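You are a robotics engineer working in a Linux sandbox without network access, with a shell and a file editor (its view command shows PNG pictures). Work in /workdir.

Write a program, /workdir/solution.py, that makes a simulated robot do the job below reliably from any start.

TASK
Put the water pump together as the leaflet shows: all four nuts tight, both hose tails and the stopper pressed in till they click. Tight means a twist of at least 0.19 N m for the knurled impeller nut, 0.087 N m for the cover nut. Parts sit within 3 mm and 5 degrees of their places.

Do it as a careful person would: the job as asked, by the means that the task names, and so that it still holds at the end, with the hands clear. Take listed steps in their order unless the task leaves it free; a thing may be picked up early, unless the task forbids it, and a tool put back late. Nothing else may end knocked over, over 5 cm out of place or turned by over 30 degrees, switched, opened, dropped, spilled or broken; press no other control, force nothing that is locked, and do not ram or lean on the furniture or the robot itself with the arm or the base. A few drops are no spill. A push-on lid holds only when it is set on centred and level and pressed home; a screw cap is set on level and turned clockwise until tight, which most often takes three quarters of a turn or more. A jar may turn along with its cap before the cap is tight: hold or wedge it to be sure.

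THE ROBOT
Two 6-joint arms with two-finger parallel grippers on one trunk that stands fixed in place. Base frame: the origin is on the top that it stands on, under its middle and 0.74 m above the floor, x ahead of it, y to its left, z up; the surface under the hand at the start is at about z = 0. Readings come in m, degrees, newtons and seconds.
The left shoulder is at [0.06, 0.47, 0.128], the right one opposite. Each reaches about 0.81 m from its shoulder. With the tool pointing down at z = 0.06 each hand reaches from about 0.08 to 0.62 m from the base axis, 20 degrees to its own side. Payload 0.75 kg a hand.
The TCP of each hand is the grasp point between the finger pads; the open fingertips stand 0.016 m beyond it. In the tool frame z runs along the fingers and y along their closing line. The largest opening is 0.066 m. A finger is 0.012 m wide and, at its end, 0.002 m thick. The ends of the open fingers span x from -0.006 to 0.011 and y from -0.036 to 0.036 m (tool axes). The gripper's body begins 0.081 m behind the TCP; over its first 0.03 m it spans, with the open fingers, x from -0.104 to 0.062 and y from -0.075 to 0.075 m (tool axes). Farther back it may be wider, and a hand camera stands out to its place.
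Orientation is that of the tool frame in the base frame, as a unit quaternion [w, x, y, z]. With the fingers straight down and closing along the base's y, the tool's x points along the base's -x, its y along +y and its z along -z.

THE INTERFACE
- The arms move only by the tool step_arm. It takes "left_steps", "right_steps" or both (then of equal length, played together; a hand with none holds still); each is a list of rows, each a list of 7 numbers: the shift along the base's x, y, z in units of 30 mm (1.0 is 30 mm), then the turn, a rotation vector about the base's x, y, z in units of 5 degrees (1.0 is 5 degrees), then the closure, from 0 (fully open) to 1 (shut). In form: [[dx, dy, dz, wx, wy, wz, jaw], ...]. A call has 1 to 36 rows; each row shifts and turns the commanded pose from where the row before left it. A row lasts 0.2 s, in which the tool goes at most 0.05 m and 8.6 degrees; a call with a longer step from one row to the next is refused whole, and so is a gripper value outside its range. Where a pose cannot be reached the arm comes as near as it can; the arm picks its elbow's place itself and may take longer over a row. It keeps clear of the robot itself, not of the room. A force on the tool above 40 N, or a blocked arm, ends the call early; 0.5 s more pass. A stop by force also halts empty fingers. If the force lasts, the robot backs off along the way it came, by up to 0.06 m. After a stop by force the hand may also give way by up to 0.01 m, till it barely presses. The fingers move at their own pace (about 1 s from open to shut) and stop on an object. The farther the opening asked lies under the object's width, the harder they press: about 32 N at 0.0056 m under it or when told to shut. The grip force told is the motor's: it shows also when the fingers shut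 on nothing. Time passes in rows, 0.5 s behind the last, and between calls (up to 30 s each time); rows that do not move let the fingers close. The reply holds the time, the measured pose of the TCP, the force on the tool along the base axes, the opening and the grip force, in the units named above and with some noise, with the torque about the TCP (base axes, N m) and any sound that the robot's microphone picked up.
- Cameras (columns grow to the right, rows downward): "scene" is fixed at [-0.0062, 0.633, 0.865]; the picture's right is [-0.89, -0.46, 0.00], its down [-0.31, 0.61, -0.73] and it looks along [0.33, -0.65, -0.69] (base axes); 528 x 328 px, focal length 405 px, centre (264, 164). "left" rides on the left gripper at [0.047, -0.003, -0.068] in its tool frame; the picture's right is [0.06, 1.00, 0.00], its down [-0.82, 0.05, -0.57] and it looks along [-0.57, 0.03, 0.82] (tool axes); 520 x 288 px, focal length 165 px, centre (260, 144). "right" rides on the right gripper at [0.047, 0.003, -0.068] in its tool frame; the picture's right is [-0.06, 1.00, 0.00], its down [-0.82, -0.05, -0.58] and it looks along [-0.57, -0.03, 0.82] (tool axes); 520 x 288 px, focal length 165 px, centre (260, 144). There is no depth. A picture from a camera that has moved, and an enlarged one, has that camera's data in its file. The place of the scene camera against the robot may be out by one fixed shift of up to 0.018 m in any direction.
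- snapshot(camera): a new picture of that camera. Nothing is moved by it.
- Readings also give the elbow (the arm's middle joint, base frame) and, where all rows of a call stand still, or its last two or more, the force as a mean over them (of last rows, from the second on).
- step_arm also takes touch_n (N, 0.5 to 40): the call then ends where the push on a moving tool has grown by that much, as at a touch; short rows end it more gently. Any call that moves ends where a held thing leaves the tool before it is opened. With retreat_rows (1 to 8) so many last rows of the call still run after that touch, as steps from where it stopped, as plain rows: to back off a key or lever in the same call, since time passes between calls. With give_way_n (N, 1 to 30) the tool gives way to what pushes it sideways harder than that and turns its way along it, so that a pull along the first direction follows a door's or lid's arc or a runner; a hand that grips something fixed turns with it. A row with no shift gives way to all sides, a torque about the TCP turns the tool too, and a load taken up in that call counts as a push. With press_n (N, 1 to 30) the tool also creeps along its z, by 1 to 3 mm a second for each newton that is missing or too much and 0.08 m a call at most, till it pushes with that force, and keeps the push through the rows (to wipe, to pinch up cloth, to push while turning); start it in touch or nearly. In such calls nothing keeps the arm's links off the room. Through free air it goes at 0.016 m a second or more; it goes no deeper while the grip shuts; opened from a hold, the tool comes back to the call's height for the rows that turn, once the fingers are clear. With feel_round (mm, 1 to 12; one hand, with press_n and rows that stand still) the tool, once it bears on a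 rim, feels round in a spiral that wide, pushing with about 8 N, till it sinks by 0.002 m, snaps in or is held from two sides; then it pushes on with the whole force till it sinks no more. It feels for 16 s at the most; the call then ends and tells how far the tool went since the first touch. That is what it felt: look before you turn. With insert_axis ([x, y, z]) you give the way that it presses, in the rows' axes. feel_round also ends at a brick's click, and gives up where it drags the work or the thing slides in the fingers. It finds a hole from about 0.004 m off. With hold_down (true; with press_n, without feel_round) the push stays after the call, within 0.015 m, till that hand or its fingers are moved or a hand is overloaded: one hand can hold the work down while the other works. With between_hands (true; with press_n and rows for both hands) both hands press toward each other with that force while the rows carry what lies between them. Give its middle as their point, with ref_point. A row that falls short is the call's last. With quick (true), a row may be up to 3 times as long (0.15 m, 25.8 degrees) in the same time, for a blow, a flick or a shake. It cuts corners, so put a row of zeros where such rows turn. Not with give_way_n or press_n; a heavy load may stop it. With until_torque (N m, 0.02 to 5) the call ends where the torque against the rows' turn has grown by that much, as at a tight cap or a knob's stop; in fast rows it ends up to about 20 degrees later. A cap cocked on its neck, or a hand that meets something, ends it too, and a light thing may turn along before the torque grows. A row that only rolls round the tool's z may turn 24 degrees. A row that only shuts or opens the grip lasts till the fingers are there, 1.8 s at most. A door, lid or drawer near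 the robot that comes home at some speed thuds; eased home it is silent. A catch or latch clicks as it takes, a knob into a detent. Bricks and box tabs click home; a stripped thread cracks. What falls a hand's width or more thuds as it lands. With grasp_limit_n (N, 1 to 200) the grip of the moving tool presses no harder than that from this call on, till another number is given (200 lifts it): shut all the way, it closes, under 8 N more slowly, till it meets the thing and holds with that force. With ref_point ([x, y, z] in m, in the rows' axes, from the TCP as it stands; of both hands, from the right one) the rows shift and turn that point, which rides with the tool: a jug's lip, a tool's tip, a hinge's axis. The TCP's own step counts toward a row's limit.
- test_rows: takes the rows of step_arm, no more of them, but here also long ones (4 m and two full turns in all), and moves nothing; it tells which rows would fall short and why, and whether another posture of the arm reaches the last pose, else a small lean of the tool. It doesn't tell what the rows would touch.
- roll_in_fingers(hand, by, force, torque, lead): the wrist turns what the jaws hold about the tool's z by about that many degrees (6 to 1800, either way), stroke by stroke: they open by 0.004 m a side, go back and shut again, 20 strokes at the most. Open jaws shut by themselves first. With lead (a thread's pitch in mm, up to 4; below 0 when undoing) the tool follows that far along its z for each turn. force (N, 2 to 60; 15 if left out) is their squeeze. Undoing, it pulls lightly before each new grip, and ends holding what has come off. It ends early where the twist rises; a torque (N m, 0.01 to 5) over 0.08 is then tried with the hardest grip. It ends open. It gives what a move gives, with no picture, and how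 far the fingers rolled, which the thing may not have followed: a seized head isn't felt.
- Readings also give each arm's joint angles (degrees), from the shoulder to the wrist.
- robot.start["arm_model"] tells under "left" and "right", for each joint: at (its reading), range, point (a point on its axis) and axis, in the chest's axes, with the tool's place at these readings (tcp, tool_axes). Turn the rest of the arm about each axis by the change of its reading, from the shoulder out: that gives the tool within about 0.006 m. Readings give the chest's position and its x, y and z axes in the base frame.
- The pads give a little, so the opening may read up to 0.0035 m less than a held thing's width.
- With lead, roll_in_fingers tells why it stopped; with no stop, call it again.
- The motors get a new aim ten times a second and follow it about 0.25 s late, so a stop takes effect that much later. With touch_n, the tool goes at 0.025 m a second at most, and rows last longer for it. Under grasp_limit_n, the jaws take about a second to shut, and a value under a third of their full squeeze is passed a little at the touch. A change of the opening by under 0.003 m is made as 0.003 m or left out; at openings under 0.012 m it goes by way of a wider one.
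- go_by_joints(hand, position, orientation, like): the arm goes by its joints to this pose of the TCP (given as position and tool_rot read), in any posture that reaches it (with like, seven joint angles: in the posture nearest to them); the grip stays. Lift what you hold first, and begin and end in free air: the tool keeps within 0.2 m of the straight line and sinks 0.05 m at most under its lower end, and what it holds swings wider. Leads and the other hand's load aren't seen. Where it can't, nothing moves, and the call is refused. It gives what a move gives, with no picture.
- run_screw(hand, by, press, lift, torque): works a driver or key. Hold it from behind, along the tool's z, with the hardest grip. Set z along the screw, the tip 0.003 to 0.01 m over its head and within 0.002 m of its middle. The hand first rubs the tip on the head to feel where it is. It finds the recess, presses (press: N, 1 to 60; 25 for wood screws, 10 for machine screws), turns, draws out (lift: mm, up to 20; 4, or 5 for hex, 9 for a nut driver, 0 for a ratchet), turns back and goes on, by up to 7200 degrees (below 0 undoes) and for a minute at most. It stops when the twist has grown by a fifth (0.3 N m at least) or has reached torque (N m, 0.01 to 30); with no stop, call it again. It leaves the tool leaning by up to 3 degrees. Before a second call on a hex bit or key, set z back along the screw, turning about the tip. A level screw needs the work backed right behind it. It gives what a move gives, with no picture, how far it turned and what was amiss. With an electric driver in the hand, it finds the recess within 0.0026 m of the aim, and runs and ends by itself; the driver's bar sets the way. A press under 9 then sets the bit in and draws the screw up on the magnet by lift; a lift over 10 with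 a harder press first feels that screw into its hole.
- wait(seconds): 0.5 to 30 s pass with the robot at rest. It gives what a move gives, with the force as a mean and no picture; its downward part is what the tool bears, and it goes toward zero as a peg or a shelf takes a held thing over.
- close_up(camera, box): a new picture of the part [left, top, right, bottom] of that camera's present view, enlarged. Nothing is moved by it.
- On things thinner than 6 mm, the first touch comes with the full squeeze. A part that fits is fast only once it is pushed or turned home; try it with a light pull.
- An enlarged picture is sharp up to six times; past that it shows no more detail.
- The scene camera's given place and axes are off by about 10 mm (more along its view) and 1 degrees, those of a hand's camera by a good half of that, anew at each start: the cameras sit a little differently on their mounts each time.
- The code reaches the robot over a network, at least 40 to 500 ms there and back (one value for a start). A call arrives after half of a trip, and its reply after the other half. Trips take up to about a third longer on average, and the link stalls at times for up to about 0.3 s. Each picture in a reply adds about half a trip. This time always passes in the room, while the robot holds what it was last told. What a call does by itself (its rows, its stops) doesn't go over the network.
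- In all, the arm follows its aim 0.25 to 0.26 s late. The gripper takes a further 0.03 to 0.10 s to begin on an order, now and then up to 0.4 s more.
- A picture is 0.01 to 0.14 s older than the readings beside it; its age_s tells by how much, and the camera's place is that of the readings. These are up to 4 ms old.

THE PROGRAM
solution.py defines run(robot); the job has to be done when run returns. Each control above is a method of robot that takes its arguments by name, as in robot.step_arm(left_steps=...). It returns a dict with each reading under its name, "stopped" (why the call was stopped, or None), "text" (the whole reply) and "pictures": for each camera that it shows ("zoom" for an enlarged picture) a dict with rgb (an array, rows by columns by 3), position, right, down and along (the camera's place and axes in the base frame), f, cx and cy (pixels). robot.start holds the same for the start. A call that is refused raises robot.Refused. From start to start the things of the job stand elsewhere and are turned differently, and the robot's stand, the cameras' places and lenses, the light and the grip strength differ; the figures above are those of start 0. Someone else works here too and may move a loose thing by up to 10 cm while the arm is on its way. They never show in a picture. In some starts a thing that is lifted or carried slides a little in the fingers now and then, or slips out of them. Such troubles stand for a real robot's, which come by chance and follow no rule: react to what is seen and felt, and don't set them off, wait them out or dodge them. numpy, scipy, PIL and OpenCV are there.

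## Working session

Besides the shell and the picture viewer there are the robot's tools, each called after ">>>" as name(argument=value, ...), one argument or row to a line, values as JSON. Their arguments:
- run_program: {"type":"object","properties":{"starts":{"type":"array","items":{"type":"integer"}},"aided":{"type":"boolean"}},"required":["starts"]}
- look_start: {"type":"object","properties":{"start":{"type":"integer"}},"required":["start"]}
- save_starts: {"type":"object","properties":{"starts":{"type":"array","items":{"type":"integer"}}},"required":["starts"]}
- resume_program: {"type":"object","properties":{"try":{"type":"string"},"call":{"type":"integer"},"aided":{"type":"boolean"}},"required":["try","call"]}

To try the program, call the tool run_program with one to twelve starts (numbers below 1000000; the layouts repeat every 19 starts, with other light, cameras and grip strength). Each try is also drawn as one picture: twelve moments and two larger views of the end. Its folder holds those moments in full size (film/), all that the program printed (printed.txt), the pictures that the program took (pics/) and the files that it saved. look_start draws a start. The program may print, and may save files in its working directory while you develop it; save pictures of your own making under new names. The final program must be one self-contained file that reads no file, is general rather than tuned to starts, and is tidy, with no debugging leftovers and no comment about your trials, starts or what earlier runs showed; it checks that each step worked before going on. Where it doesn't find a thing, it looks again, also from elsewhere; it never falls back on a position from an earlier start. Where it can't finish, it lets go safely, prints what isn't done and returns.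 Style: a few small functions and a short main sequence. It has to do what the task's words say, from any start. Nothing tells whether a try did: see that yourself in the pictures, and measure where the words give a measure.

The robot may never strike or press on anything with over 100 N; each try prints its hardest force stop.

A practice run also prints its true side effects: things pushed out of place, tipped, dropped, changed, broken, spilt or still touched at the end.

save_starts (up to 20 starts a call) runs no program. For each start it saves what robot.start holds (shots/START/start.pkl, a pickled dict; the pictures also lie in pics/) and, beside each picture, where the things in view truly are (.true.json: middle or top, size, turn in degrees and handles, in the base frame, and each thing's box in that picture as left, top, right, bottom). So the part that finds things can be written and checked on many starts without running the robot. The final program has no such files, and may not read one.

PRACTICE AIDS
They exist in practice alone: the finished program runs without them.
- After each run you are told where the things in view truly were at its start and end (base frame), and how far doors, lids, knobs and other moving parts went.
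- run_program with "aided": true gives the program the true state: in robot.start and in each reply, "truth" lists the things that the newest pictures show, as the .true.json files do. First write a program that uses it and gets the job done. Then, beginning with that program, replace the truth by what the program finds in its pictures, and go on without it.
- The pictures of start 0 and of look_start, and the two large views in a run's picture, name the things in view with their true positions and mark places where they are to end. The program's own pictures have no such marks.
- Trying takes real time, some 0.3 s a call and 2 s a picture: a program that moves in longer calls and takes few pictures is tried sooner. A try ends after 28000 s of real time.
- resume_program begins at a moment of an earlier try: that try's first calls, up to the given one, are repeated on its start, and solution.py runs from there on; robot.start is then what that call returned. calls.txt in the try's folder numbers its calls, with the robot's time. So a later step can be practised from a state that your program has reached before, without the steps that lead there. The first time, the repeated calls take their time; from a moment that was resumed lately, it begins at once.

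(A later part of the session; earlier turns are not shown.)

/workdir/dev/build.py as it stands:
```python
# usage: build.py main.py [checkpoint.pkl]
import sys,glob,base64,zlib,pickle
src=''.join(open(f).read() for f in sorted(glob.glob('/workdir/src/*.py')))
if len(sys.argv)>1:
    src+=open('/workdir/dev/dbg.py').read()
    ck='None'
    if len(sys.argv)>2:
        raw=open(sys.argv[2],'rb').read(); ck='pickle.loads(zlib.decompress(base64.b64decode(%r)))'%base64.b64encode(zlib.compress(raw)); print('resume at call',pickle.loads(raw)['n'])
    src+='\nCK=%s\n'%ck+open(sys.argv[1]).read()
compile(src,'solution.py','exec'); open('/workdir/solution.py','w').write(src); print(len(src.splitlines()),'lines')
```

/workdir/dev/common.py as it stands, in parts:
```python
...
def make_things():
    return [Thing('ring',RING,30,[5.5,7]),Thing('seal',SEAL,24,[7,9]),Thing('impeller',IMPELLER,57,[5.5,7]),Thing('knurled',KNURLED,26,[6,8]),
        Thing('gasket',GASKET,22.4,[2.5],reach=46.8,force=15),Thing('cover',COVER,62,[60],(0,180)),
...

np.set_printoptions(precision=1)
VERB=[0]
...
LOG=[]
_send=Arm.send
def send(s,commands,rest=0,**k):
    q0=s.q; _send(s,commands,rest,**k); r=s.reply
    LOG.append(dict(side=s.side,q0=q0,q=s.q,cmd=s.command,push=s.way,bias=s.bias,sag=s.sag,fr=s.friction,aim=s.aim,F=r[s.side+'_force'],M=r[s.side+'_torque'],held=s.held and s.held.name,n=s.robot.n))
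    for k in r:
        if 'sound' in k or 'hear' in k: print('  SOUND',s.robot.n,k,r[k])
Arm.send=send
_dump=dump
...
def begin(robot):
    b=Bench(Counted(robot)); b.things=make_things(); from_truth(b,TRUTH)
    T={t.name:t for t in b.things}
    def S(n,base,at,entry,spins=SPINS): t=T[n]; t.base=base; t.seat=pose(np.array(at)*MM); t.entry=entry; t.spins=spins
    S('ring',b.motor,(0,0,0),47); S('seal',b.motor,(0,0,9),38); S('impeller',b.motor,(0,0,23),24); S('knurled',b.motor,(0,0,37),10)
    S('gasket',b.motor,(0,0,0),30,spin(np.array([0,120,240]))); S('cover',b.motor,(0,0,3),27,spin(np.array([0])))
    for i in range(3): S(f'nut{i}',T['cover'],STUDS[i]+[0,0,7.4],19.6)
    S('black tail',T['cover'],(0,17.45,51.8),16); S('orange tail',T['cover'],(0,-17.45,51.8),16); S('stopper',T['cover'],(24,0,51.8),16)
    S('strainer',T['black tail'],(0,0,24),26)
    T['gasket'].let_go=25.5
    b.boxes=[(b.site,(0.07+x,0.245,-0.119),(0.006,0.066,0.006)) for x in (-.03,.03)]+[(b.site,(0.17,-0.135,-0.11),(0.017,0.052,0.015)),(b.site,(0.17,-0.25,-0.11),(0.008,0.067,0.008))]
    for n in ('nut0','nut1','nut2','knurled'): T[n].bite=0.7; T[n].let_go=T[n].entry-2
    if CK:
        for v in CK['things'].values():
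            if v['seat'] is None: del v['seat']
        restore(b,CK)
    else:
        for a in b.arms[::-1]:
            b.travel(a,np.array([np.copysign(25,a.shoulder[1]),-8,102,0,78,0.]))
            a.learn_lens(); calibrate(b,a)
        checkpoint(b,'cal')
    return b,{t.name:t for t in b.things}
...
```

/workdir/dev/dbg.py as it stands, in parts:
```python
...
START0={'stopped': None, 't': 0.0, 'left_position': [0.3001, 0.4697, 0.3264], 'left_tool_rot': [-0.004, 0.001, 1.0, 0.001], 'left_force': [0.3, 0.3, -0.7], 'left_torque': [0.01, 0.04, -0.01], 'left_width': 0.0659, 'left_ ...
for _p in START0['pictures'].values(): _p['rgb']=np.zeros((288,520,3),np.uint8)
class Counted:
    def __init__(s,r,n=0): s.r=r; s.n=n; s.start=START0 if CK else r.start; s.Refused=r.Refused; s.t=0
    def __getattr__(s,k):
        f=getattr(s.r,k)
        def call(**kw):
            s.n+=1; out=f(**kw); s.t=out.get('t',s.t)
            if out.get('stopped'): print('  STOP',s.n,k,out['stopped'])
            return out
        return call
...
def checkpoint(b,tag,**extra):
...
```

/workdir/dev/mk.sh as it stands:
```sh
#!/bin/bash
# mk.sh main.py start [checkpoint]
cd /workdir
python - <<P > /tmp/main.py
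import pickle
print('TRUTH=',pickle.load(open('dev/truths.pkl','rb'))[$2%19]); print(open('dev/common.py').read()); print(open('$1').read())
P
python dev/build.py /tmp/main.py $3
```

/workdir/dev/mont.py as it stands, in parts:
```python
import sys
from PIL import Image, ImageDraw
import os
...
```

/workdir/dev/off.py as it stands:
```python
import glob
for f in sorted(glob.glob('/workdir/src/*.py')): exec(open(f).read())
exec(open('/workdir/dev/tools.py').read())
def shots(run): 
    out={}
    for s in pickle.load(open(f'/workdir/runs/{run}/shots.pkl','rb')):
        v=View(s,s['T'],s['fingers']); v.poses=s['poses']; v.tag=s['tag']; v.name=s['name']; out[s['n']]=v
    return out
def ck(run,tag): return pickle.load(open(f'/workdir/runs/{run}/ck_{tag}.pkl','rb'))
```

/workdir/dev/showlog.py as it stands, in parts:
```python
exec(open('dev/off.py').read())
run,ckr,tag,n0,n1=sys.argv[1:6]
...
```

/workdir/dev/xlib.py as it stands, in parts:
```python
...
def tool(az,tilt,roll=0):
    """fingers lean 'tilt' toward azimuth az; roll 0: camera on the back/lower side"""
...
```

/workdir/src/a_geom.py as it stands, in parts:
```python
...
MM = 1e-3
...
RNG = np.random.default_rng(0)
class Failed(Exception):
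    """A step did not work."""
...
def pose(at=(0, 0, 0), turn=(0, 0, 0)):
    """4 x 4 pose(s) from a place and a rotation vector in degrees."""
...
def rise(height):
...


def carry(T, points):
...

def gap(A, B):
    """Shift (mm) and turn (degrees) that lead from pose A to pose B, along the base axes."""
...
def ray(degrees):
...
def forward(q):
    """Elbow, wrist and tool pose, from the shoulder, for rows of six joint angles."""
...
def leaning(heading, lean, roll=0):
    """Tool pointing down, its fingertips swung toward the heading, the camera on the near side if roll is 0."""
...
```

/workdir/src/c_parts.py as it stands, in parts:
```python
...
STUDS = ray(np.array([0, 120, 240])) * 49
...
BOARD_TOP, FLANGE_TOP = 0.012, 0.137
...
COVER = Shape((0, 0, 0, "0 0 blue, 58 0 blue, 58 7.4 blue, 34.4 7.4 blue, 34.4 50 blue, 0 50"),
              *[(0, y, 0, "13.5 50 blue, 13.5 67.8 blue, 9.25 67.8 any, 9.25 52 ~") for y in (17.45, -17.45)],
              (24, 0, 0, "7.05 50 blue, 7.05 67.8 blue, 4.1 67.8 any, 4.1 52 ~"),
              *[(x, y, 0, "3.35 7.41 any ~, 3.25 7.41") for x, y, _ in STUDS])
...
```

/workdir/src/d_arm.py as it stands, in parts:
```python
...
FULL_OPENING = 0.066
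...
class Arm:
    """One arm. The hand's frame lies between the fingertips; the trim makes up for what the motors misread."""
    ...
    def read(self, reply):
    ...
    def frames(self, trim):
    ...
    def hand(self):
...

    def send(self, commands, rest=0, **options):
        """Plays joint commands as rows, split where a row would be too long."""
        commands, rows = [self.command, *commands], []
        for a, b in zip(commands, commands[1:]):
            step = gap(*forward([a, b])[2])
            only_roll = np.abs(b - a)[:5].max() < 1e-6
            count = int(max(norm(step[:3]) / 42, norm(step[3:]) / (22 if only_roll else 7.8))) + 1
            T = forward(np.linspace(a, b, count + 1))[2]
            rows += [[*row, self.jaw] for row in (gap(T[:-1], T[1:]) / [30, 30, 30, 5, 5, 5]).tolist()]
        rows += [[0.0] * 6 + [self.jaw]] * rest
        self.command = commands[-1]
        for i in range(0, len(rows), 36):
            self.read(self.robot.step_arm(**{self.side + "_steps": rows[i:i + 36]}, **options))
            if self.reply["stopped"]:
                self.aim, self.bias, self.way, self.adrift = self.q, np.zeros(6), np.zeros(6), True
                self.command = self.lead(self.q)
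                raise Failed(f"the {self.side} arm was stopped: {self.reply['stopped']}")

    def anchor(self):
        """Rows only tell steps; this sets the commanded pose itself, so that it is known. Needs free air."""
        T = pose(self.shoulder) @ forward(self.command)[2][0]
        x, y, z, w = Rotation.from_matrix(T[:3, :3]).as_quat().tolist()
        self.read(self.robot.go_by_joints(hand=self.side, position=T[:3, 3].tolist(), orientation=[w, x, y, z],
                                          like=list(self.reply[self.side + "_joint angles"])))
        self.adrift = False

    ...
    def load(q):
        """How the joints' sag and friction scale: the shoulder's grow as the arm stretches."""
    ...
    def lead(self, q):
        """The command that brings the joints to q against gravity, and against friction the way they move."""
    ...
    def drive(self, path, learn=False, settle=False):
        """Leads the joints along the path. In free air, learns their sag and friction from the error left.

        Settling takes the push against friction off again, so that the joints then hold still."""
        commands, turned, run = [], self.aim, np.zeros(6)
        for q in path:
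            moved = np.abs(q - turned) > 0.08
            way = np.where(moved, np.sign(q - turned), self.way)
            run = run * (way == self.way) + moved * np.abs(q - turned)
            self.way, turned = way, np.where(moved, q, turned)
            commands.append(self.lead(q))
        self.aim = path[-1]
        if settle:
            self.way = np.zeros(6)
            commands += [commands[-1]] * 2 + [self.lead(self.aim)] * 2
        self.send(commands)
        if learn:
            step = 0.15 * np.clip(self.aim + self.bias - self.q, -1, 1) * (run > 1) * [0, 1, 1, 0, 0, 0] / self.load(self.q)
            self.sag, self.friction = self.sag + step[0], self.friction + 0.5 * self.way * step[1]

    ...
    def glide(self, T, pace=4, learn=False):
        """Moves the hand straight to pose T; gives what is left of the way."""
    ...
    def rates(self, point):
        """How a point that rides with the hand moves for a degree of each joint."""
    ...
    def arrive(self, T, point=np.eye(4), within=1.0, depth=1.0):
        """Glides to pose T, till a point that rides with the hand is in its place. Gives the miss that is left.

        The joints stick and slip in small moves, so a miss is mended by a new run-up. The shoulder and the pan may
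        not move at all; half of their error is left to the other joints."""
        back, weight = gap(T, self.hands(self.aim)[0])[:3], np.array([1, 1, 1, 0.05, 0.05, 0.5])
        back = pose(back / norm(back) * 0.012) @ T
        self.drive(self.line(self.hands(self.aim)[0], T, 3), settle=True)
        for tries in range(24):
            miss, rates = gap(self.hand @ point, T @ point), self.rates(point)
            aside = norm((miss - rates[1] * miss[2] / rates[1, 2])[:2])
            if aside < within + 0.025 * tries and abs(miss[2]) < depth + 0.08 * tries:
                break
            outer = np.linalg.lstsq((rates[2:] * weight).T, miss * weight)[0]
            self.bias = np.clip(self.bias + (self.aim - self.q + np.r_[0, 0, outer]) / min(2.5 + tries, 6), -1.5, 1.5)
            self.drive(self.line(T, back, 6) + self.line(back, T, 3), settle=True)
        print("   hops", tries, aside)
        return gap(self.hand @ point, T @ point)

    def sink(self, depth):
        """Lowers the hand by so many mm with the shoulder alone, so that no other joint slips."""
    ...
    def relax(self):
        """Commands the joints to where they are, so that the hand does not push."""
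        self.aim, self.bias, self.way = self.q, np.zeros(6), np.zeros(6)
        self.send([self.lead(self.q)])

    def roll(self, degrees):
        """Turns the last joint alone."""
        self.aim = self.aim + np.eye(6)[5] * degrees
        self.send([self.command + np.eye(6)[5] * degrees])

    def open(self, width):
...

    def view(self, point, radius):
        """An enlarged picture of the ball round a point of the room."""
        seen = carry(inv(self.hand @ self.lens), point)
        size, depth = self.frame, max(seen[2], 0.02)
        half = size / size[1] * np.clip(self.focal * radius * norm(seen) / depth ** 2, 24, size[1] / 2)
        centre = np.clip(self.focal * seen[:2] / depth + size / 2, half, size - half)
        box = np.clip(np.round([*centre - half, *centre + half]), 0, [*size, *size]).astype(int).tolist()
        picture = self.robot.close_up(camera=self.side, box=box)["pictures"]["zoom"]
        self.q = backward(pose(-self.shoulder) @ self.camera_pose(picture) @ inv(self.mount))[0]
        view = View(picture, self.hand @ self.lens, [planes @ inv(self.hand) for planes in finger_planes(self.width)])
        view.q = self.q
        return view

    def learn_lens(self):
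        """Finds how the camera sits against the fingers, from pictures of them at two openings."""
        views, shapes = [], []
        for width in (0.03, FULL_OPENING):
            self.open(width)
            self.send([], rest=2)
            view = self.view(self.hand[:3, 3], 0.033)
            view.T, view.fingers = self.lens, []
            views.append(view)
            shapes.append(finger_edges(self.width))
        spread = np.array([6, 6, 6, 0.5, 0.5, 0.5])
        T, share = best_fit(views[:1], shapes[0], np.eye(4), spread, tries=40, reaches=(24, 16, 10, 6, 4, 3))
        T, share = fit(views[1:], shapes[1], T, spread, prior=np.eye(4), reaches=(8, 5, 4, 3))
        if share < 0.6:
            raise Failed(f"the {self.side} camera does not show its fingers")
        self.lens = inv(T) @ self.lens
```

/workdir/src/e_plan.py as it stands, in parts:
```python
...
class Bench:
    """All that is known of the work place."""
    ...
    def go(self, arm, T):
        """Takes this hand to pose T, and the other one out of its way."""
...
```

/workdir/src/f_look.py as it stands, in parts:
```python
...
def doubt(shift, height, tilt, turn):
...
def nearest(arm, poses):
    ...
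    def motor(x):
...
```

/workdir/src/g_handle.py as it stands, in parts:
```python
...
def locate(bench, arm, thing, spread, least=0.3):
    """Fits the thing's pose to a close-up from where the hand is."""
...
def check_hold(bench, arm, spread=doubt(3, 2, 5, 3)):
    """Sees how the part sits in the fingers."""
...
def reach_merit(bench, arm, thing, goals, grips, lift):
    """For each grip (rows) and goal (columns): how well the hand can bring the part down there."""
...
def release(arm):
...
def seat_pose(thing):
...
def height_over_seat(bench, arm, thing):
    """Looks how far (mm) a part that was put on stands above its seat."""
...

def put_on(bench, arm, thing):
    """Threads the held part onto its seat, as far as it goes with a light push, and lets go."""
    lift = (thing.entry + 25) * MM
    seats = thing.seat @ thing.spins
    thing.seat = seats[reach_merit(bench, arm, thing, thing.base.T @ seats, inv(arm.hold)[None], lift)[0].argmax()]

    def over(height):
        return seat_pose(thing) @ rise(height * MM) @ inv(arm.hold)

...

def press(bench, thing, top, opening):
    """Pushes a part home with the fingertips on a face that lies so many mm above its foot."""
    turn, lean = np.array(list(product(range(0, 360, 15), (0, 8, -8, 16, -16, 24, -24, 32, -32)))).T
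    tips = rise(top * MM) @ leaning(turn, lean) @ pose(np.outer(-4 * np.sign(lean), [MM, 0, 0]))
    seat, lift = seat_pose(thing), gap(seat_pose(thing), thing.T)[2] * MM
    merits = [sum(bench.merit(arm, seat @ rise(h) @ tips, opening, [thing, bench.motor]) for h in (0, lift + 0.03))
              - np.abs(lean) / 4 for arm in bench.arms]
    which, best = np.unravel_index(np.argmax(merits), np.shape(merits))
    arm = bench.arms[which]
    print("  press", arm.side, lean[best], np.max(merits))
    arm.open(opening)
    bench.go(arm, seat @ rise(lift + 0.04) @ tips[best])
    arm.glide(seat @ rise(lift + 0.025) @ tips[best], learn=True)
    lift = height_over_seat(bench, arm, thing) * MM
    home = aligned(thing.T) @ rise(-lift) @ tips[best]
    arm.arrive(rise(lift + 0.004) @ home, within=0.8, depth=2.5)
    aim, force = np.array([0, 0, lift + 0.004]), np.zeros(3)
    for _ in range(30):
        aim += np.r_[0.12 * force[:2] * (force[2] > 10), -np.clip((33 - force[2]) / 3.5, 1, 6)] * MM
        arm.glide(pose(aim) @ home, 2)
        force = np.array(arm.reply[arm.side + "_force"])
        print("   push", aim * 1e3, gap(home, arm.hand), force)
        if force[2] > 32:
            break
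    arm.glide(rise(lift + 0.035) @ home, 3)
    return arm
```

```bash
cd /workdir && python - <<'E'
import pickle
T=pickle.load(open('dev/truths.pkl','rb'))
for t in T[0]: print(t['name'],t.get('size'),{k:v for k,v in t.items() if k not in('name','size','centre','box')})
print([ (round(t['centre'][0],2),round(t['centre'][1],2)) for L in (T[i] for i in range(19)) for t in L if t['name']=='pump motor'])
E
head -30 runs/039_start0/printed.txt | grep -v hops; python dev/mont.py 2 1.3 runs/039_start0/s0504* runs/039_start0/s0505* runs/039_start0/s0521* runs/039_start0/s0606*
```

```text
ceramic seal ring [0.03, 0.03, 0.009] {'yaw': -84.0, 'tilt': 0, 'foot_top_z': [0.012, 0.021]}
sprung shaft seal [0.024, 0.024, 0.014] {'yaw': -85.0, 'tilt': 0, 'foot_top_z': [0.012, 0.026]}
brass impeller [0.057, 0.057, 0.014] {'yaw': 12.0, 'tilt': 0, 'foot_top_z': [0.012, 0.026]}
pump gasket [0.116, 0.116, 0.003] {'yaw': -90.0, 'tilt': 0, 'foot_top_z': [0.024, 0.027]}
pump cover [0.116, 0.116, 0.068] {'yaw': -46.0, 'tilt': 0, 'foot_top_z': [0.012, 0.08]}
inlet strainer [0.025, 0.025, 0.032] {'yaw': 25.0, 'tilt': 0, 'foot_top_z': [0.012, 0.044]}
knurled impeller nut [0.026, 0.026, 0.011] {'yaw': 180.0, 'tilt': 0, 'foot_top_z': [0.012, 0.023]}
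cover nut [0.01, 0.012, 0.018] {'yaw': -177.0, 'tilt': 90, 'foot_top_z': [0.012, 0.022]}
cover nut [0.01, 0.012, 0.018] {'yaw': -177.0, 'tilt': 90, 'foot_top_z': [0.012, 0.022]}
cover nut [0.01, 0.012, 0.018] {'yaw': -176.0, 'tilt': 90, 'foot_top_z': [0.012, 0.022]}
black hose tail [0.027, 0.027, 0.05] {'yaw': 62.0, 'tilt': 90, 'foot_top_z': [-0.004, 0.031]}
orange hose tail [0.027, 0.027, 0.05] {'yaw': 33.0, 'tilt': 90, 'foot_top_z': [0.011, 0.04]}
priming stopper [0.014, 0.014, 0.03] {'yaw': 133.0, 'tilt': 90, 'foot_top_z': [0.01, 0.027]}
pump motor [0.14, 0.14, 0.172] {'yaw': -90.0, 'tilt': 0, 'foot_top_z': [0.012, 0.184]}
pump work board [0.7, 0.55, 0.012] {'yaw': -90.0, 'tilt': 0, 'foot_top_z': [0.0, 0.012]}
nut driver [0.229, 0.034, 0.03] {'yaw': -90.0, 'tilt': 0, 'foot_top_z': [0.012, 0.042], 'handles': [[0.5, -0.282, 0.027]]}
[(0.33, -0.15), (0.33, 0.05), (0.33, -0.15), (0.33, 0.05), (0.33, 0.0), (0.33, 0.05), (0.28, 0.0), (0.23, 0.0), (0.28, 0.0), (0.33, 0.15), (0.33, -0.05), (0.28, 0.0), (0.28, -0.05), (0.28, 0.05), (0.28, 0.05), (0.33, -0.05), (0.33, 0.05), (0.28, 0.0), (0.28, 0.0)]
  411 nut1 0.80 [-0.1 -1.3  0.6  0.6  0.5  0.3]
  412 cover 0.81 [ 0.4 -0.1  0.1  0.1  0.2  0.2]
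sight [0.1 1.  0. ] hold [10.8  0.1  3.9] 0.0102
PECK 0 [ 0.2 -0.3 19.3] [ 1.1 -1.  19.4] [-6.7, -4.1, 5.8] 
  419 touch
PECK 1 [ 1.6 -0.7 19.2] [ 2.4 -1.  19.2] [-4.5, -3.1, 7.9] 
PECK -1 [-0.8 -0.4 19. ] [ 0.2 -1.  18.9] [-7.2, -4.1, 7.6] 
PECK 2 [ 2.7  0.  19.1] [ 3.5 -0.4 18.9] [-5.8, -3.0, 6.2] 
PECK -2 [-1.8  0.1 18.4] [-1.9  0.8 14.4] [-6.1, -4.3, 2.5] IN
PECK 0.5 [ 0.9 -0.5 19. ] [ 1.2 -0.7 19. ] [-7.1, -3.7, 6.6] 
PECK -0.5 [ 0.  -0.7 19.1] [ 0.4 -1.  19.1] [-1.0, -2.4, 8.0] 
PECK 1.5 [ 1.9  0.6 19. ] [ 3.5  0.1 18.9] [-6.5, -2.3, 6.4] 
PECK -1.5 [-1.8 -0.3 18.7] [-1.9  0.5 14.8] [-6.0, -3.7, 0.2] IN
  504 nut1 0.81 [-0.1 -0.4  0.1  0.2  0.1  0.2]
  505 cover 0.75 [ 0.2  0.4 -0.1  0.   0.   0.1]
sight [0. 1. 0.] hold [11.   0.2  3.5] 0.0102
PECK 0 [ 0.6 -0.4 19. ] [ 1.5 -0.6 19.1] [-4.8, -0.6, 6.7] 
  521 touch
PECK 1 [ 0.4 -0.3 18.9] [ 1.4 -0.9 19. ] [-6.7, -4.2, 6.5] 
(1356, 752)
```

View /tmp/v.png

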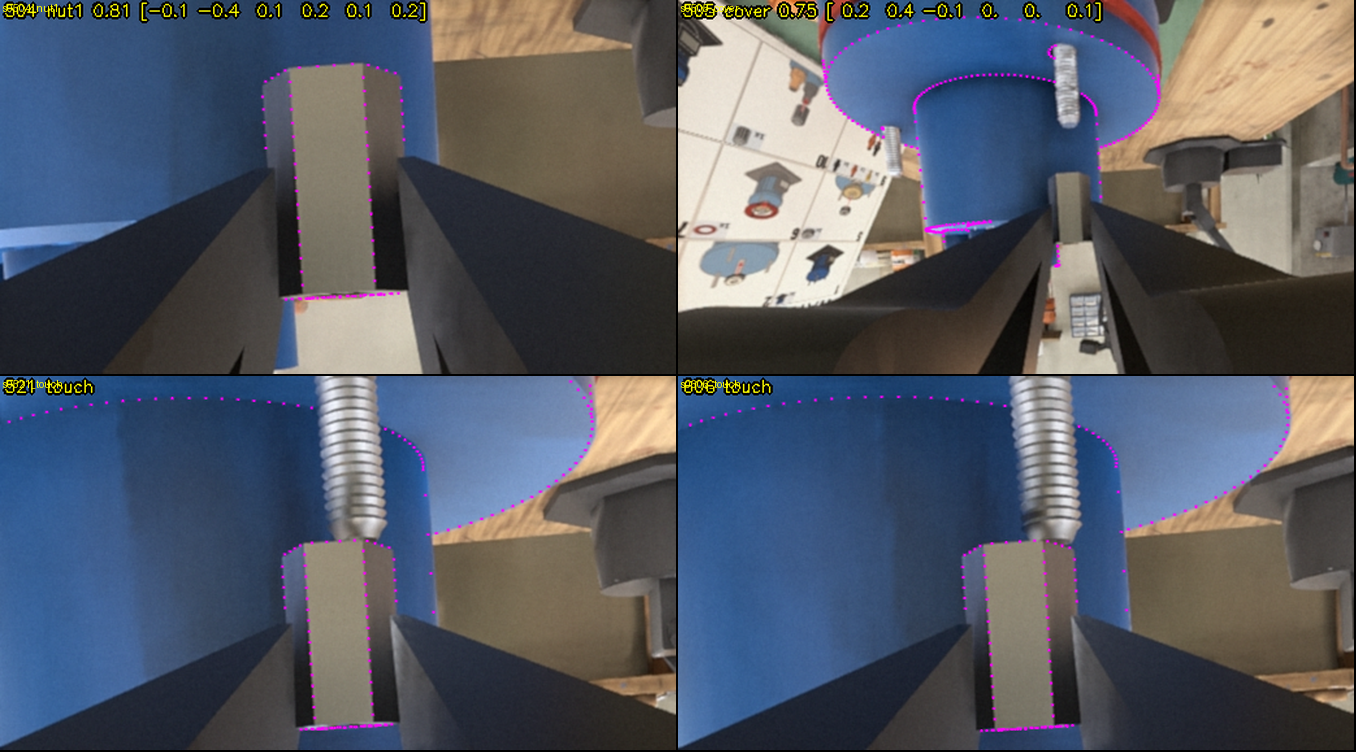

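```bash
cd /workdir && python - <<'E'
s=open('src/d_arm.py').read()
old=s[s.index("    def send(self"):s.index("    def anchor")]
new='''    def rows(self, commands):
        """Joint commands as rows, split where a row would be too long."""
        rows = []
        for q in commands:
            step = gap(*forward([self.command, q])[2])
            only_roll = np.abs(q - self.command)[:5].max() < 1e-6
            count = int(max(norm(step[:3]) / 42, norm(step[3:]) / (22 if only_roll else 7.8))) + 1
            T, self.command = forward(np.linspace(self.command, q, count + 1))[2], q
            rows += [[*row, self.jaw] for row in (gap(T[:-1], T[1:]) / [30, 30, 30, 5, 5, 5]).tolist()]
        return rows

    def jaw_row(self, width):
        self.jaw = float(np.clip(1 - width / FULL_OPENING, 0, 1))
        return [[0.0] * 6 + [self.jaw]]

    def play(self, rows, **options):
        for i in range(0, len(rows), 36):
            self.read(self.robot.step_arm(**{self.side + "_steps": rows[i:i + 36]}, **options))
            if self.reply["stopped"]:
                self.aim, self.bias, self.way, self.adrift = self.q, np.zeros(6), np.zeros(6), True
                self.command = self.lead(self.q)
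                raise Failed(f"the {self.side} arm was stopped: {self.reply['stopped']}")

'''
s=s.replace(old,new)
s=s.replace("        self.send(commands)\n","        self.play(self.rows(commands))\n").replace("self.send([self.lead(self.q)])","self.play(self.rows([self.lead(self.q)]))")
old=s[s.index("    def roll(self"):s.index("    def view(")]
new='''    def roll_rows(self, degrees):
        """Rows that turn the last joint alone."""
        self.aim = self.aim + np.eye(6)[5] * degrees
        return self.rows([self.command + np.eye(6)[5] * degrees] * 2)

    def open(self, width):
        self.play(self.jaw_row(width))

    def shut(self, force):
        self.play(self.jaw_row(0) * 2, grasp_limit_n=force)

    @property
    def force(self):
        return np.array(self.reply[self.side + "_force"])

    @property
    def twist(self):
        return -np.dot(self.reply[self.side + "_torque"], self.tool[:3, 2])

'''
s=s.replace(old,new)
s=s.replace("""            self.open(width)
            self.send([], rest=2)
""","""            self.play(self.jaw_row(width) * 3)
""").replace('''        print("   hops", tries, aside)\n''','')
open('src/d_arm.py','w').write(s)

s=open('src/g_handle.py').read()
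old=s[s.index("def put_on"):s.index("def press")]
new='''def line_up(bench, arm, thing):
    """Brings the held part over its seat, and looks at both."""
    def over(height):
        return seat_pose(thing) @ rise((thing.entry + height) * MM) @ inv(arm.hold)
    if thing.shape is COVER:
        aside = pose(ray(np.arange(0, 360, 20)) * 0.11) @ over(35)
        seen = carry(inv(aside @ arm.lens), [thing.base.middle])[:, 0]
        aside = aside[(bench.merit(arm, aside, arm.width) > -np.inf) & (np.abs(seen[:, 1] / seen[:, 2]) < 0.5)]
        bench.go(arm, nearest(arm, aside))
        locate(bench, arm, thing.base, doubt(3, 0.3, 0.15, 1))
    bench.go(arm, over(30))
    arm.glide(over(15), learn=True)
    check_hold(bench, arm)
    if thing.shape is not COVER:
        locate(bench, arm, thing.base, doubt(2, 0.7, 0.3, 1))


def probe(bench, arm, thing, shift):
    """Sets the held part down lightly, so many mm off where its seat seems to be; tells whether it went in."""
    slope = arm.rates(arm.hold)[1, :3]
    hover = pose((shift + 4 * slope / slope[2]) * MM) @ seat_pose(thing) @ rise(thing.entry * MM)
    arm.arrive(hover @ inv(arm.hold), arm.hold, 0.3, 1.8)
    off = gap(seat_pose(thing), arm.hand @ arm.hold)
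    h0 = off
    for push in (off[2] - thing.entry - 1, 3, 2, 2):
        arm.sink(push)
        off = gap(seat_pose(thing), arm.hand @ arm.hold)
        if off[2] < thing.entry - 3.5 or arm.force[2] > 9:
            break
    print("  probe", shift[:2], h0[:3] - 4 * slope / slope[2], off[:3], arm.force)
    if off[2] < thing.entry - thing.bite:
        check_hold(bench, arm, doubt(1, 1, 3, 2))
        off = gap(seat_pose(thing), thing.T)
        print("  in", off)
    return off[2] < thing.entry - thing.bite and norm(off[:2]) < 4


def put_on(bench, arm, thing):
    """Threads the held part onto its seat, as far as it goes with a light push, and lets go.

    A camera tells depth poorly, so the tries are spread along its line of sight."""
    seats = thing.seat @ thing.spins
    thing.seat = seats[reach_merit(bench, arm, thing, thing.base.T @ seats, inv(arm.hold)[None], (thing.entry + 25) * MM)[0].argmax()]
    for tries, depth in enumerate([-1, -2, 0, -3, 1, -1.5, -2.5, -0.5, 0.5, 2] * 3):
        if tries % 5 == 0:
            line_up(bench, arm, thing)
        sight = (arm.hand @ arm.hold)[:3, 3] - (arm.hand @ arm.lens)[:3, 3]
        sight = sight / norm(sight) * [1, 1, 0]
        if probe(bench, arm, thing, depth * sight * norm(sight) ** 2 + RNG.normal(size=3) * [1, 1, 0] * min(tries / 15, 0.6)):
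            for level in [*np.arange(thing.entry - 10, thing.let_go + 1, -9), thing.let_go - 1]:
                goal = seat_pose(thing) @ rise(level * MM) @ inv(arm.hold)
                goal[:2, 3] = arm.hand[:2, 3]
                if gap(goal, arm.hand)[2] > 3 and arm.glide(goal, 3)[2] < -4:
                    break
            print("  let go", gap(seat_pose(thing), arm.hand @ arm.hold), arm.force)
            return release(arm)
        arm.glide(seat_pose(thing) @ rise((thing.entry + 15) * MM) @ inv(arm.hold), 3)
    raise Failed(f"the {thing.name} does not go on")


def back_off(arm, height=0.05):
    """Draws the opened hand up and a little back."""
    arm.glide(rise(height) @ arm.hand @ rise(-0.01), 5)


def stroke_plan(bench, nut, opening):
    """The arm, the hand's pose in the middle of a stroke and the stroke's angle that turn the nut best."""
    rolls, options = np.arange(0, 360, 4), []
    for arm, (heading, lean) in product(bench.arms, [(0, 0), *product(range(0, 360, 30), (5, 10, 15, 20))]):
        off_axis = arm.frames(arm.trim)[1][:3, 3] * [0.5, 0.5, 0]
        T = seat_pose(nut) @ rise(nut.turned_at * MM) @ leaning(heading, lean, rolls) @ pose(off_axis + [0, 0, 0.003])
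        merit = bench.merit(arm, T, opening, [nut])
        for half in range(4, 9):
            worst = np.min([np.roll(merit, i) for i in range(-half, half + 1)], 0)
            options.append((worst.max() + min(half, 6) + half / 5 - lean / 5, arm, T[worst.argmax()], 8 * half, lean))
    best = max(options, key=lambda option: option[0])
    print("  stroke", best[0], best[1].side, best[3:])
    if best[0] == -np.inf:
        raise Failed(f"no hand has room to turn the {nut.name}")
    return best[1:4]


'''
s=s.replace(old,new)
s=s.replace('''        force = np.array(arm.reply[arm.side + "_force"])\n''','''        force = arm.force\n''')
open('src/g_handle.py','w').write(s)

s=open('dev/common.py').read()
s=s.replace("_send=Arm.send","_send=Arm.play").replace("def send(s,commands,rest=0,**k):","def send(s,rows,**k):").replace("_send(s,commands,rest,**k)","_send(s,rows,**k)").replace("Arm.send=send","Arm.play=send")
s=s.replace("""    for n in ('nut0','nut1','nut2','knurled'): T[n].bite=0.7; T[n].let_go=T[n].entry-2
""","""    for n in ('nut0','nut1','nut2'): T[n].let_go=6; T[n].turned_at=16
    k=T['knurled']; k.bite=0.7; k.let_go=8; k.turned_at=5
""")
open('dev/common.py','w').write(s)
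E
cat > /tmp/t.py <<'E'
exec(open('dev/off.py').read())
exec(open('dev/dbg.py').read().split('class Counted')[0])
import time
TR=pickle.load(open('dev/truths.pkl','rb'))
class R: start=START0
CK=None
src=open('dev/common.py').read()
exec(src[src.index('HEX='):src.index('np.set_printoptions(precision=1)')])
for mx,my in [(0.33,0),(0.33,0.05),(0.28,0),(0.23,0),(0.33,-0.15)]:
    b=Bench(R); b.motor.T=b.site=pose([mx,my,FLANGE_TOP]); T={t.name:t for t in make_things()}
    k=T['knurled']; k.base=b.motor; k.seat=rise(.037); k.turned_at=5; print(mx,my)
    T['impeller'].T=b.motor.T@rise(.023); b.things=[T['impeller']]
    stroke_plan(b,k,0.033)
    T['cover'].T=b.motor.T@rise(.003); b.things=[T['cover']]
    for i in range(3):
        n=T['nut0']; n.base=T['cover']; n.seat=pose((STUDS[i]+[0,0,7.4])*MM); n.turned_at=16
        t=time.time()
        try: stroke_plan(b,n,0.0165)
        except Failed as e: print(e)
print(time.time()-t)
E
python /tmp/t.py
```

```text
0.33 0
  stroke 5.430325728120813 right (64, 5)
  stroke -0.14280737875968086 right (40, 20)
  stroke 2.969595344037682 left (48, 15)
  stroke 2.9697581888491698 right (48, 15)
0.33 0.05
  stroke 6.800335461254738 left (64, 0)
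  stroke 2.151669516512994 left (48, 15)
  stroke 2.993046041692401 left (48, 15)
  stroke 2.899026258690129 right (48, 15)
0.28 0
  stroke 6.573561254605524 right (64, 0)
  stroke 1.1491610037437399 right (48, 15)
  stroke 2.9873039348277306 left (48, 15)
  stroke 2.987361911831413 right (48, 15)
0.23 0
  stroke 6.799249629665084 right (64, 0)
  stroke 2.69259879337765 right (48, 15)
  stroke 2.9910376237056466 left (48, 15)
  stroke 2.9910878839497634 right (48, 15)
0.33 -0.15
  stroke 6.930549963280855 right (64, 0)
  stroke 2.9076417337826053 right (48, 15)
  stroke 3.066557165404822 right (48, 15)
  stroke 2.989169474909363 right (48, 15)
0.6735775470733643
```

```bash
cd /workdir && grep -n "def stroke_plan" src/g_handle.py && cat > dev/m8.py <<'E'
def main(b,T):
    th=T['nut1']; a=b.arms[1]
    put_on(b,a,th); back_off(a); checkpoint(b,'nput')
    opening=0.0165
    a,mid,stroke=stroke_plan(b,th,opening); mid=inv(seat_pose(th))@mid
    a.open(0.03); b.go(a,seat_pose(th)@rise(0.06)@mid); locate(b,a,th.base,doubt(2,.7,.3,1))
    a.open(opening); a.glide(seat_pose(th)@rise(0.03)@mid,learn=True)
    print('h',height_over_seat(b,a,th))
    mid=seat_pose(th)@mid
    print(a.arrive(mid,within=0.7))
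    a.play(a.roll_rows(stroke/2)); end=a.hand
    for i in range(60):
        a.play(a.jaw_row(opening)+a.roll_rows(-stroke)+a.jaw_row(0)+a.roll_rows(stroke),grasp_limit_n=200)
        print(i,round(a.twist,2),a.width,gap(end,a.hand)[:3],a.force)
        if i%10==9:
            try: print('h',height_over_seat(b,a,th))
            except Failed as e: print(e)
        if a.twist>0.3: break
    a.open(opening); a.play(a.roll_rows(-stroke/2)); a.glide(rise(0.03)@a.hand); print('h',height_over_seat(b,a,th)); checkpoint(b,'nscrew')
E
dev/mk.sh dev/m8.py 0 runs/034_start0/ck_npick.pkl
```

```text
158:def stroke_plan(bench, nut, opening):
resume at call 408
1104 lines
```

>>> resume_program(
  try="034_start0",
  call=408,
)

```text
start 0: the program ran to its end; ended at 1038 s after 165 calls; force stops 0; side effects: none; picture: runs/040_start0/film.png
truly, at the start (base frame, m): ceramic seal ring middle [0.312, 0.094, 0.016], turned -84.0 degrees; sprung shaft seal middle [0.438, 0.002, 0.019], turned -85.0 degrees; brass impeller middle [0.202, 0.141, 0.019], turned 12.0 degrees; pump gasket middle [0.4, 0.095, 0.026], turned -90.0 degrees; pump cover middle [0.364, -0.424, 0.046], turned -46.0 degrees; inlet strainer middle [0.369, -0.277, 0.028], turned 25.0 degrees; knurled impeller nut middle [0.48, -0.179, 0.018], turned 180.0 degrees; cover nut middle [0.282, 0.016, 0.017], turned -177.0 degrees; cover nut middle [0.422, -0.238, 0.017], turned -177.0 degrees; cover nut middle [0.495, -0.133, 0.017], turned -176.0 degrees; black hose tail middle [0.17, -0.347, 0.014], turned 62.0 degrees; orange hose tail middle [0.491, -0.069, 0.026], turned 33.0 degrees; priming stopper middle [0.203, -0.145, 0.019], turned 133.0 degrees; pump motor middle [0.33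, -0.15, 0.098], turned -90.0 degrees; pump work board middle [0.475, -0.15, 0.006], turned -90.0 degrees; nut driver middle [0.5, -0.35, 0.027], turned -90.0 degrees
truly, at the end (base frame, m): pump gasket middle [0.33, -0.151, 0.138], turned -90.0 degrees; pump cover middle [0.331, -0.149, 0.174], turned -89.0 degrees; cover nut middle [0.282, 0.016, 0.017], turned -174.0 degrees; cover nut middle [0.306, -0.192, 0.157], turned -166.0 degrees; cover nut middle [0.495, -0.133, 0.017], turned -174.0 degrees; black hose tail middle [0.17, -0.347, 0.014], turned 62.0 degrees; orange hose tail middle [0.491, -0.069, 0.026], turned 34.0 degrees; priming stopper middle [0.203, -0.145, 0.019], turned 133.0 degrees; pump motor middle [0.33, -0.15, 0.098], turned -90.0 degrees; pump work board middle [0.475, -0.15, 0.006], turned -90.0 degrees; nut driver middle [0.5, -0.35, 0.027], turned -90.0 degrees; gasket rest middle [0.4, 0.095, 0.018], turned -90.0 degrees; pump leaflet middle [0.644, -0.02, 0.145], turned -90.0 degrees
7 0.08 0.0099 [ 0.4 -1.6 -0.1] [ 0.9 -0.8  0.4]
28 0.06 0.0096 [ 0.3 -1.7 -0.1] [ 0.7 -1.9  2.4]
29 0.07 0.0096 [ 0.3 -1.7 -0.1] [1.4 0.  0.7]
  536 nut1 seat 0.29 [-0.4 -0.3  0.7  0.3 -0.5  0. ]
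h 0.7020236839611615
30 0.06 0.0096 [ 0.  -1.9  0.1] [ 0.6 -2.5  3.2]
31 0.03 0.0096 [ 0.6 -1.6  0.3] [ 1.4 -0.6  1.7]
32 0.08 0.0096 [ 0.9 -1.4  0.4] [3.6 1.2 3.9]
33 0.05 0.0096 [ 0.3 -1.8  0.3] [ 2.1 -0.2  3.7]
34 0.1 0.0096 [ 0.8 -1.5  0.4] [1.4 1.2 1.3]
35 0.13 0.0096 [ 0.6 -1.6  0.3] [3.9 3.3 4.6]
36 0.11 0.0096 [ 0.4 -1.8  0.2] [ 0.9 -0.4  0.9]
37 0.01 0.0099 [ 0.1 -1.9  0.1] [ 2.5 -0.2  2.8]
38 0.13 0.0106 [ 0.4 -1.8  0.1] [ 0.2 -1.6  0.1]
39 0.12 0.0106 [ 0.3 -1.8  0.1] [4.1 0.3 5.5]
  547 nut1 seat 0.54 [-0.9 -0.1  2.4  0.1 -0.3 -0.1]
h 2.371198957756393
40 0.13 0.0106 [ 0.6 -1.7  0.2] [ 0.3 -0.1  0.3]
41 0.17 0.0106 [ 0.5 -1.7  0.2] [5.  3.2 2.9]
42 0.17 0.0106 [ 0.3 -1.9  0.2] [ 0.1 -0.1  0.5]
43 0.18 0.0106 [ 0.5 -1.7  0.2] [ 1.7 -1.  -0.2]
44 0.17 0.0106 [ 0.7 -1.5  0.3] [5.  2.9 4.1]
45 0.22 0.0102 [ 0.8 -1.4  0.3] [ 1.5 -1.8  1. ]
46 0.17 0.0102 [ 0.5 -1.7  0.1] [4.1 0.7 4.5]
47 0.26 0.0102 [ 0.5 -1.6  0.1] [2.5 1.2 2.4]
48 0.21 0.0102 [ 0.3 -1.8  0.1] [ 2.4 -0.1  2.5]
49 0.19 0.0102 [ 0.6 -1.6  0.2] [ 2.5 -0.8  3.6]
  558 nut1 seat 0.33 [ 0.5 -0.1 -1.4 -0.7 -0.4 -0. ]
h -1.4204499064983944
50 0.22 0.0102 [ 0.3 -1.8  0.1] [2.5 0.7 3.4]
51 0.23 0.0102 [ 0.2 -1.9  0.1] [2.9 0.1 3. ]
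52 0.25 0.0102 [-0.  -2.   0.1] [2.  0.  3.1]
53 0.2 0.0102 [ 0.4 -1.7  0.2] [2.7 0.4 2.8]
54 0.23 0.0099 [ 0.3 -1.8  0.1] [3.  1.9 4.7]
55 0.25 0.0099 [-0.  -2.1  0.1] [4. 1. 3.]
56 0.29 0.0099 [ 0.5 -1.6  0.2] [ 0.3 -0.5  1.1]
57 0.23 0.0096 [ 0.1 -1.9  0.1] [-0.4 -3.   0.3]
58 0.24 0.0096 [ 0.5 -1.6  0.2] [ 0.5 -0.7  2. ]
59 0.22 0.0096 [ 0.2 -1.9  0.1] [2.1 0.5 2.5]
  569 nut1 seat 0.31 [ 0.2  0.1 -1.3 -0.4  0.4  0.1]
h -1.262499615586693
  573 nut1 seat 0.19 [-0.4 -0.1 -0.2  0.2 -0.4  0. ]
Traceback (most recent call last):
  File "solution.py", line 1059, in run
    try: main(*begin(robot))
         ~~~~^^^^^^^^^^^^^^^
  File "solution.py", line 1103, in main
    a.open(opening); a.play(a.roll_rows(-stroke/2)); a.glide(rise(0.03)@a.hand); print('h',height_over_seat(b,a,th)); checkpoint(b,'nscrew')
                                                                                           ~~~~~~~~~~~~~~~~^^^^^^^^
  File "solution.py", line 841, in height_over_seat
    raise Failed(f"the {thing.name} is not on the pump")
<run_path>.Failed: the nut1 is not on the pump
```

```bash
cd /workdir && head -62 runs/040_start0/printed.txt | cut -c1-130; ls runs/040_start0/*.png | tr '\n' ' '; python dev/mont.py 3 0.9 $(ls runs/040_start0/s*.png | tail -9)
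```

```text
  412 nut1 0.74 [ 0.2 -0.8  0.2 -0.   0.3  0.7]
  413 cover 0.75 [ 0.5 -0.3  0.2  0.   0.2  0.4]
  probe [ 0.2 -0.9] [-0.2 -0.7 21.4] [ 1.2  0.5 18.5] [-5.8 -3.2  8.4]
  probe [ 0.3 -2. ] [ 0.4 -2.2 19.5] [ 0.1 -2.1 17.8] [-7.7 -4.7  5.4]
  probe [0.  0.1] [ 0.2  0.1 19.1] [ 0.6  0.9 18.6] [-2.8 -1.7  6.2]
  probe [ 0.5 -2.8] [ 0.4 -2.4 20.4] [ 1.4 -1.9 18.4] [-7.  -4.2  6.8]
  probe [-0.5  1.1] [-0.6  0.9 19.8] [ 0.1  2.2 18.6] [-4.9 -4.4  8.3]
  471 nut1 0.72 [ 0.  -0.1  0.1  0.1 -0.   0.3]
  472 cover 0.74 [-0.3  0.3 -0.1  0.   0.  -0. ]
  probe [ 0.6 -1.6] [ 0.6 -1.5 20.3] [ 1.2 -0.8 18.6] [-1.8 -2.9  7.6]
  probe [ 0.3 -2.5] [ 0.4 -2.7 19.4] [-0.2 -2.3 13.6] [-10.7  -2.1  -1.6]
  488 nut1 0.73 [ 0.2 -0.5  0.5  2.1  0.5 -0.4]
  in [ 0.1 -2.6 14.7  2.   2.3 -0.3]
  let go [-0.4 -2.5  6.   0.6 -0.3  0.1] [-1.3 -1.   5.8]
CK nput call 493 t 801.6
  stroke 3.003879721297867 right (48, 15)
  496 cover 0.81 [-0.  -0.1 -0.5 -0.  -0.1 -0.4]
  499 nut1 seat 0.61 [-0.7 -1.   7.2  0.5 -0.6  1.4]
h 7.222946707815342
[ 0.7 -0.  -0.3  0.  -0.2 -0. ]
0 0.14 0.0102 [ 0.2 -1.3 -0.3] [ 1.3  1.3 -0.7]
1 0.09 0.0102 [-0.2 -1.6 -0.5] [2.  1.6 2.6]
2 0.18 0.0102 [-0.3 -1.8 -0.5] [ 2.3  2.1 -0.7]
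3 0.09 0.0102 [ 0.4 -1.1 -0.3] [2.6 0.9 1.9]
4 0.14 0.0102 [ 0.7 -0.9 -0.3] [3.4 2.6 0.2]
5 0.07 0.0102 [-0.1 -1.6 -0.5] [0.1 0.2 2.5]
6 0.08 0.0102 [ 0.4 -1.2 -0.4] [3.4 3.  0.7]
7 0.08 0.0102 [ 0.3 -1.2 -0.4] [2.1 0.5 2. ]
8 0.09 0.0102 [ 0.6 -1.  -0.4] [-0.4  0.5 -0.3]
9 0.05 0.0102 [ 0.2 -1.4 -0.5] [0.5 0.4 0.3]
  514 nut1 seat 0.26 [-0.5 -0.2  4.   0.3 -0.  -0.1]
h 4.039897390679614
10 0.13 0.0102 [-0.1 -1.6 -0.6] [2.2 0.7 1.8]
11 0.15 0.0102 [-0.1 -1.7 -0.6] [1.8 1.6 2.6]
12 0.08 0.0102 [ 0.3 -1.4 -0.4] [1.7 1.3 1.2]
13 0.05 0.0102 [-0.3 -2.1 -0.3] [ 0.5 -0.5  2.7]
14 0.1 0.0102 [-0.2 -2.  -0.2] [2.5 0.4 2.4]
15 0.05 0.0102 [ 0.2 -1.7 -0.1] [1.9 1.2 4.5]
16 0.09 0.0099 [ 0.8 -1.5 -0.1] [ 1.6 -0.5  1.5]
17 0.11 0.0099 [ 0.6 -1.5 -0.1] [4.6 2.9 2.4]
18 0.08 0.0099 [-0.3 -1.6 -0.3] [3.3 1.6 5.5]
19 0.09 0.0099 [ 0.1 -1.4 -0.3] [ 0.5 -0.8  0.4]
  525 nut1 seat 0.29 [-0.2 -0.2  2.3 -0.6 -0.   0.1]
h 2.284518313634798
20 0.08 0.0099 [ 0.9 -1.3 -0.2] [2.7 0.5 1.3]
21 0.08 0.0099 [ 0.  -1.5 -0.4] [2.9 0.8 2.8]
22 0.12 0.0099 [-0.2 -1.6 -0.3] [ 0.  -1.4  1.3]
23 0.06 0.0099 [ 0.3 -1.2 -0.2] [-1.3 -1.5  1.1]
24 0.06 0.0099 [ 0.6 -1.3  0.2] [-0.1 -1.  -0.2]
25 0.07 0.0099 [-0.5 -2.2 -0.3] [3.1 1.5 4.3]
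26 0.06 0.0099 [ 0.5 -1.6 -0.1] [2.8 0.7 5.2]
27 0.08 0.0099 [ 0.4 -1.6 -0.1] [ 0.9 -0.8  0.4]
28 0.06 0.0096 [ 0.3 -1.7 -0.1] [ 0.7 -1.9  2.4]
29 0.07 0.0096 [ 0.3 -1.7 -0.1] [1.4 0.  0.7]
  536 nut1 seat 0.29 [-0.4 -0.3  0.7  0.3 -0.5  0. ]
h 0.7020236839611615
30 0.06 0.0096 [ 0.  -1.9  0.1] [ 0.6 -2.5  3.2]
31 0.03 0.0096 [ 0.6 -1.6  0.3] [ 1.4 -0.6  1.7]
32 0.08 0.0096 [ 0.9 -1.4  0.4] [3.6 1.2 3.9]
33 0.05 0.0096 [ 0.3 -1.8  0.3] [ 2.1 -0.2  3.7]
34 0.1 0.0096 [ 0.8 -1.5  0.4] [1.4 1.2 1.3]
35 0.13 0.0096 [ 0.6 -1.6  0.3] [3.9 3.3 4.6]
runs/040_start0/film.png runs/040_start0/s0412_nut1.png runs/040_start0/s0413_cover.png runs/040_start0/s0471_nut1.png runs/040_start0/s0472_cover.png runs/040_start0/s0488_nut1.png runs/040_start0/s0496_cover.png runs/040_start0/s0499_nut1.png runs/040_start0/s0514_nut1.png runs/040_start0/s0525_nut1.png runs/040_start0/s0536_nut1.png runs/040_start0/s0547_nut1.png runs/040_start0/s0558_nut1.png runs/040_start0/s0569_nut1.png runs/040_start0/s0573_nut1.png (1410, 783)
```

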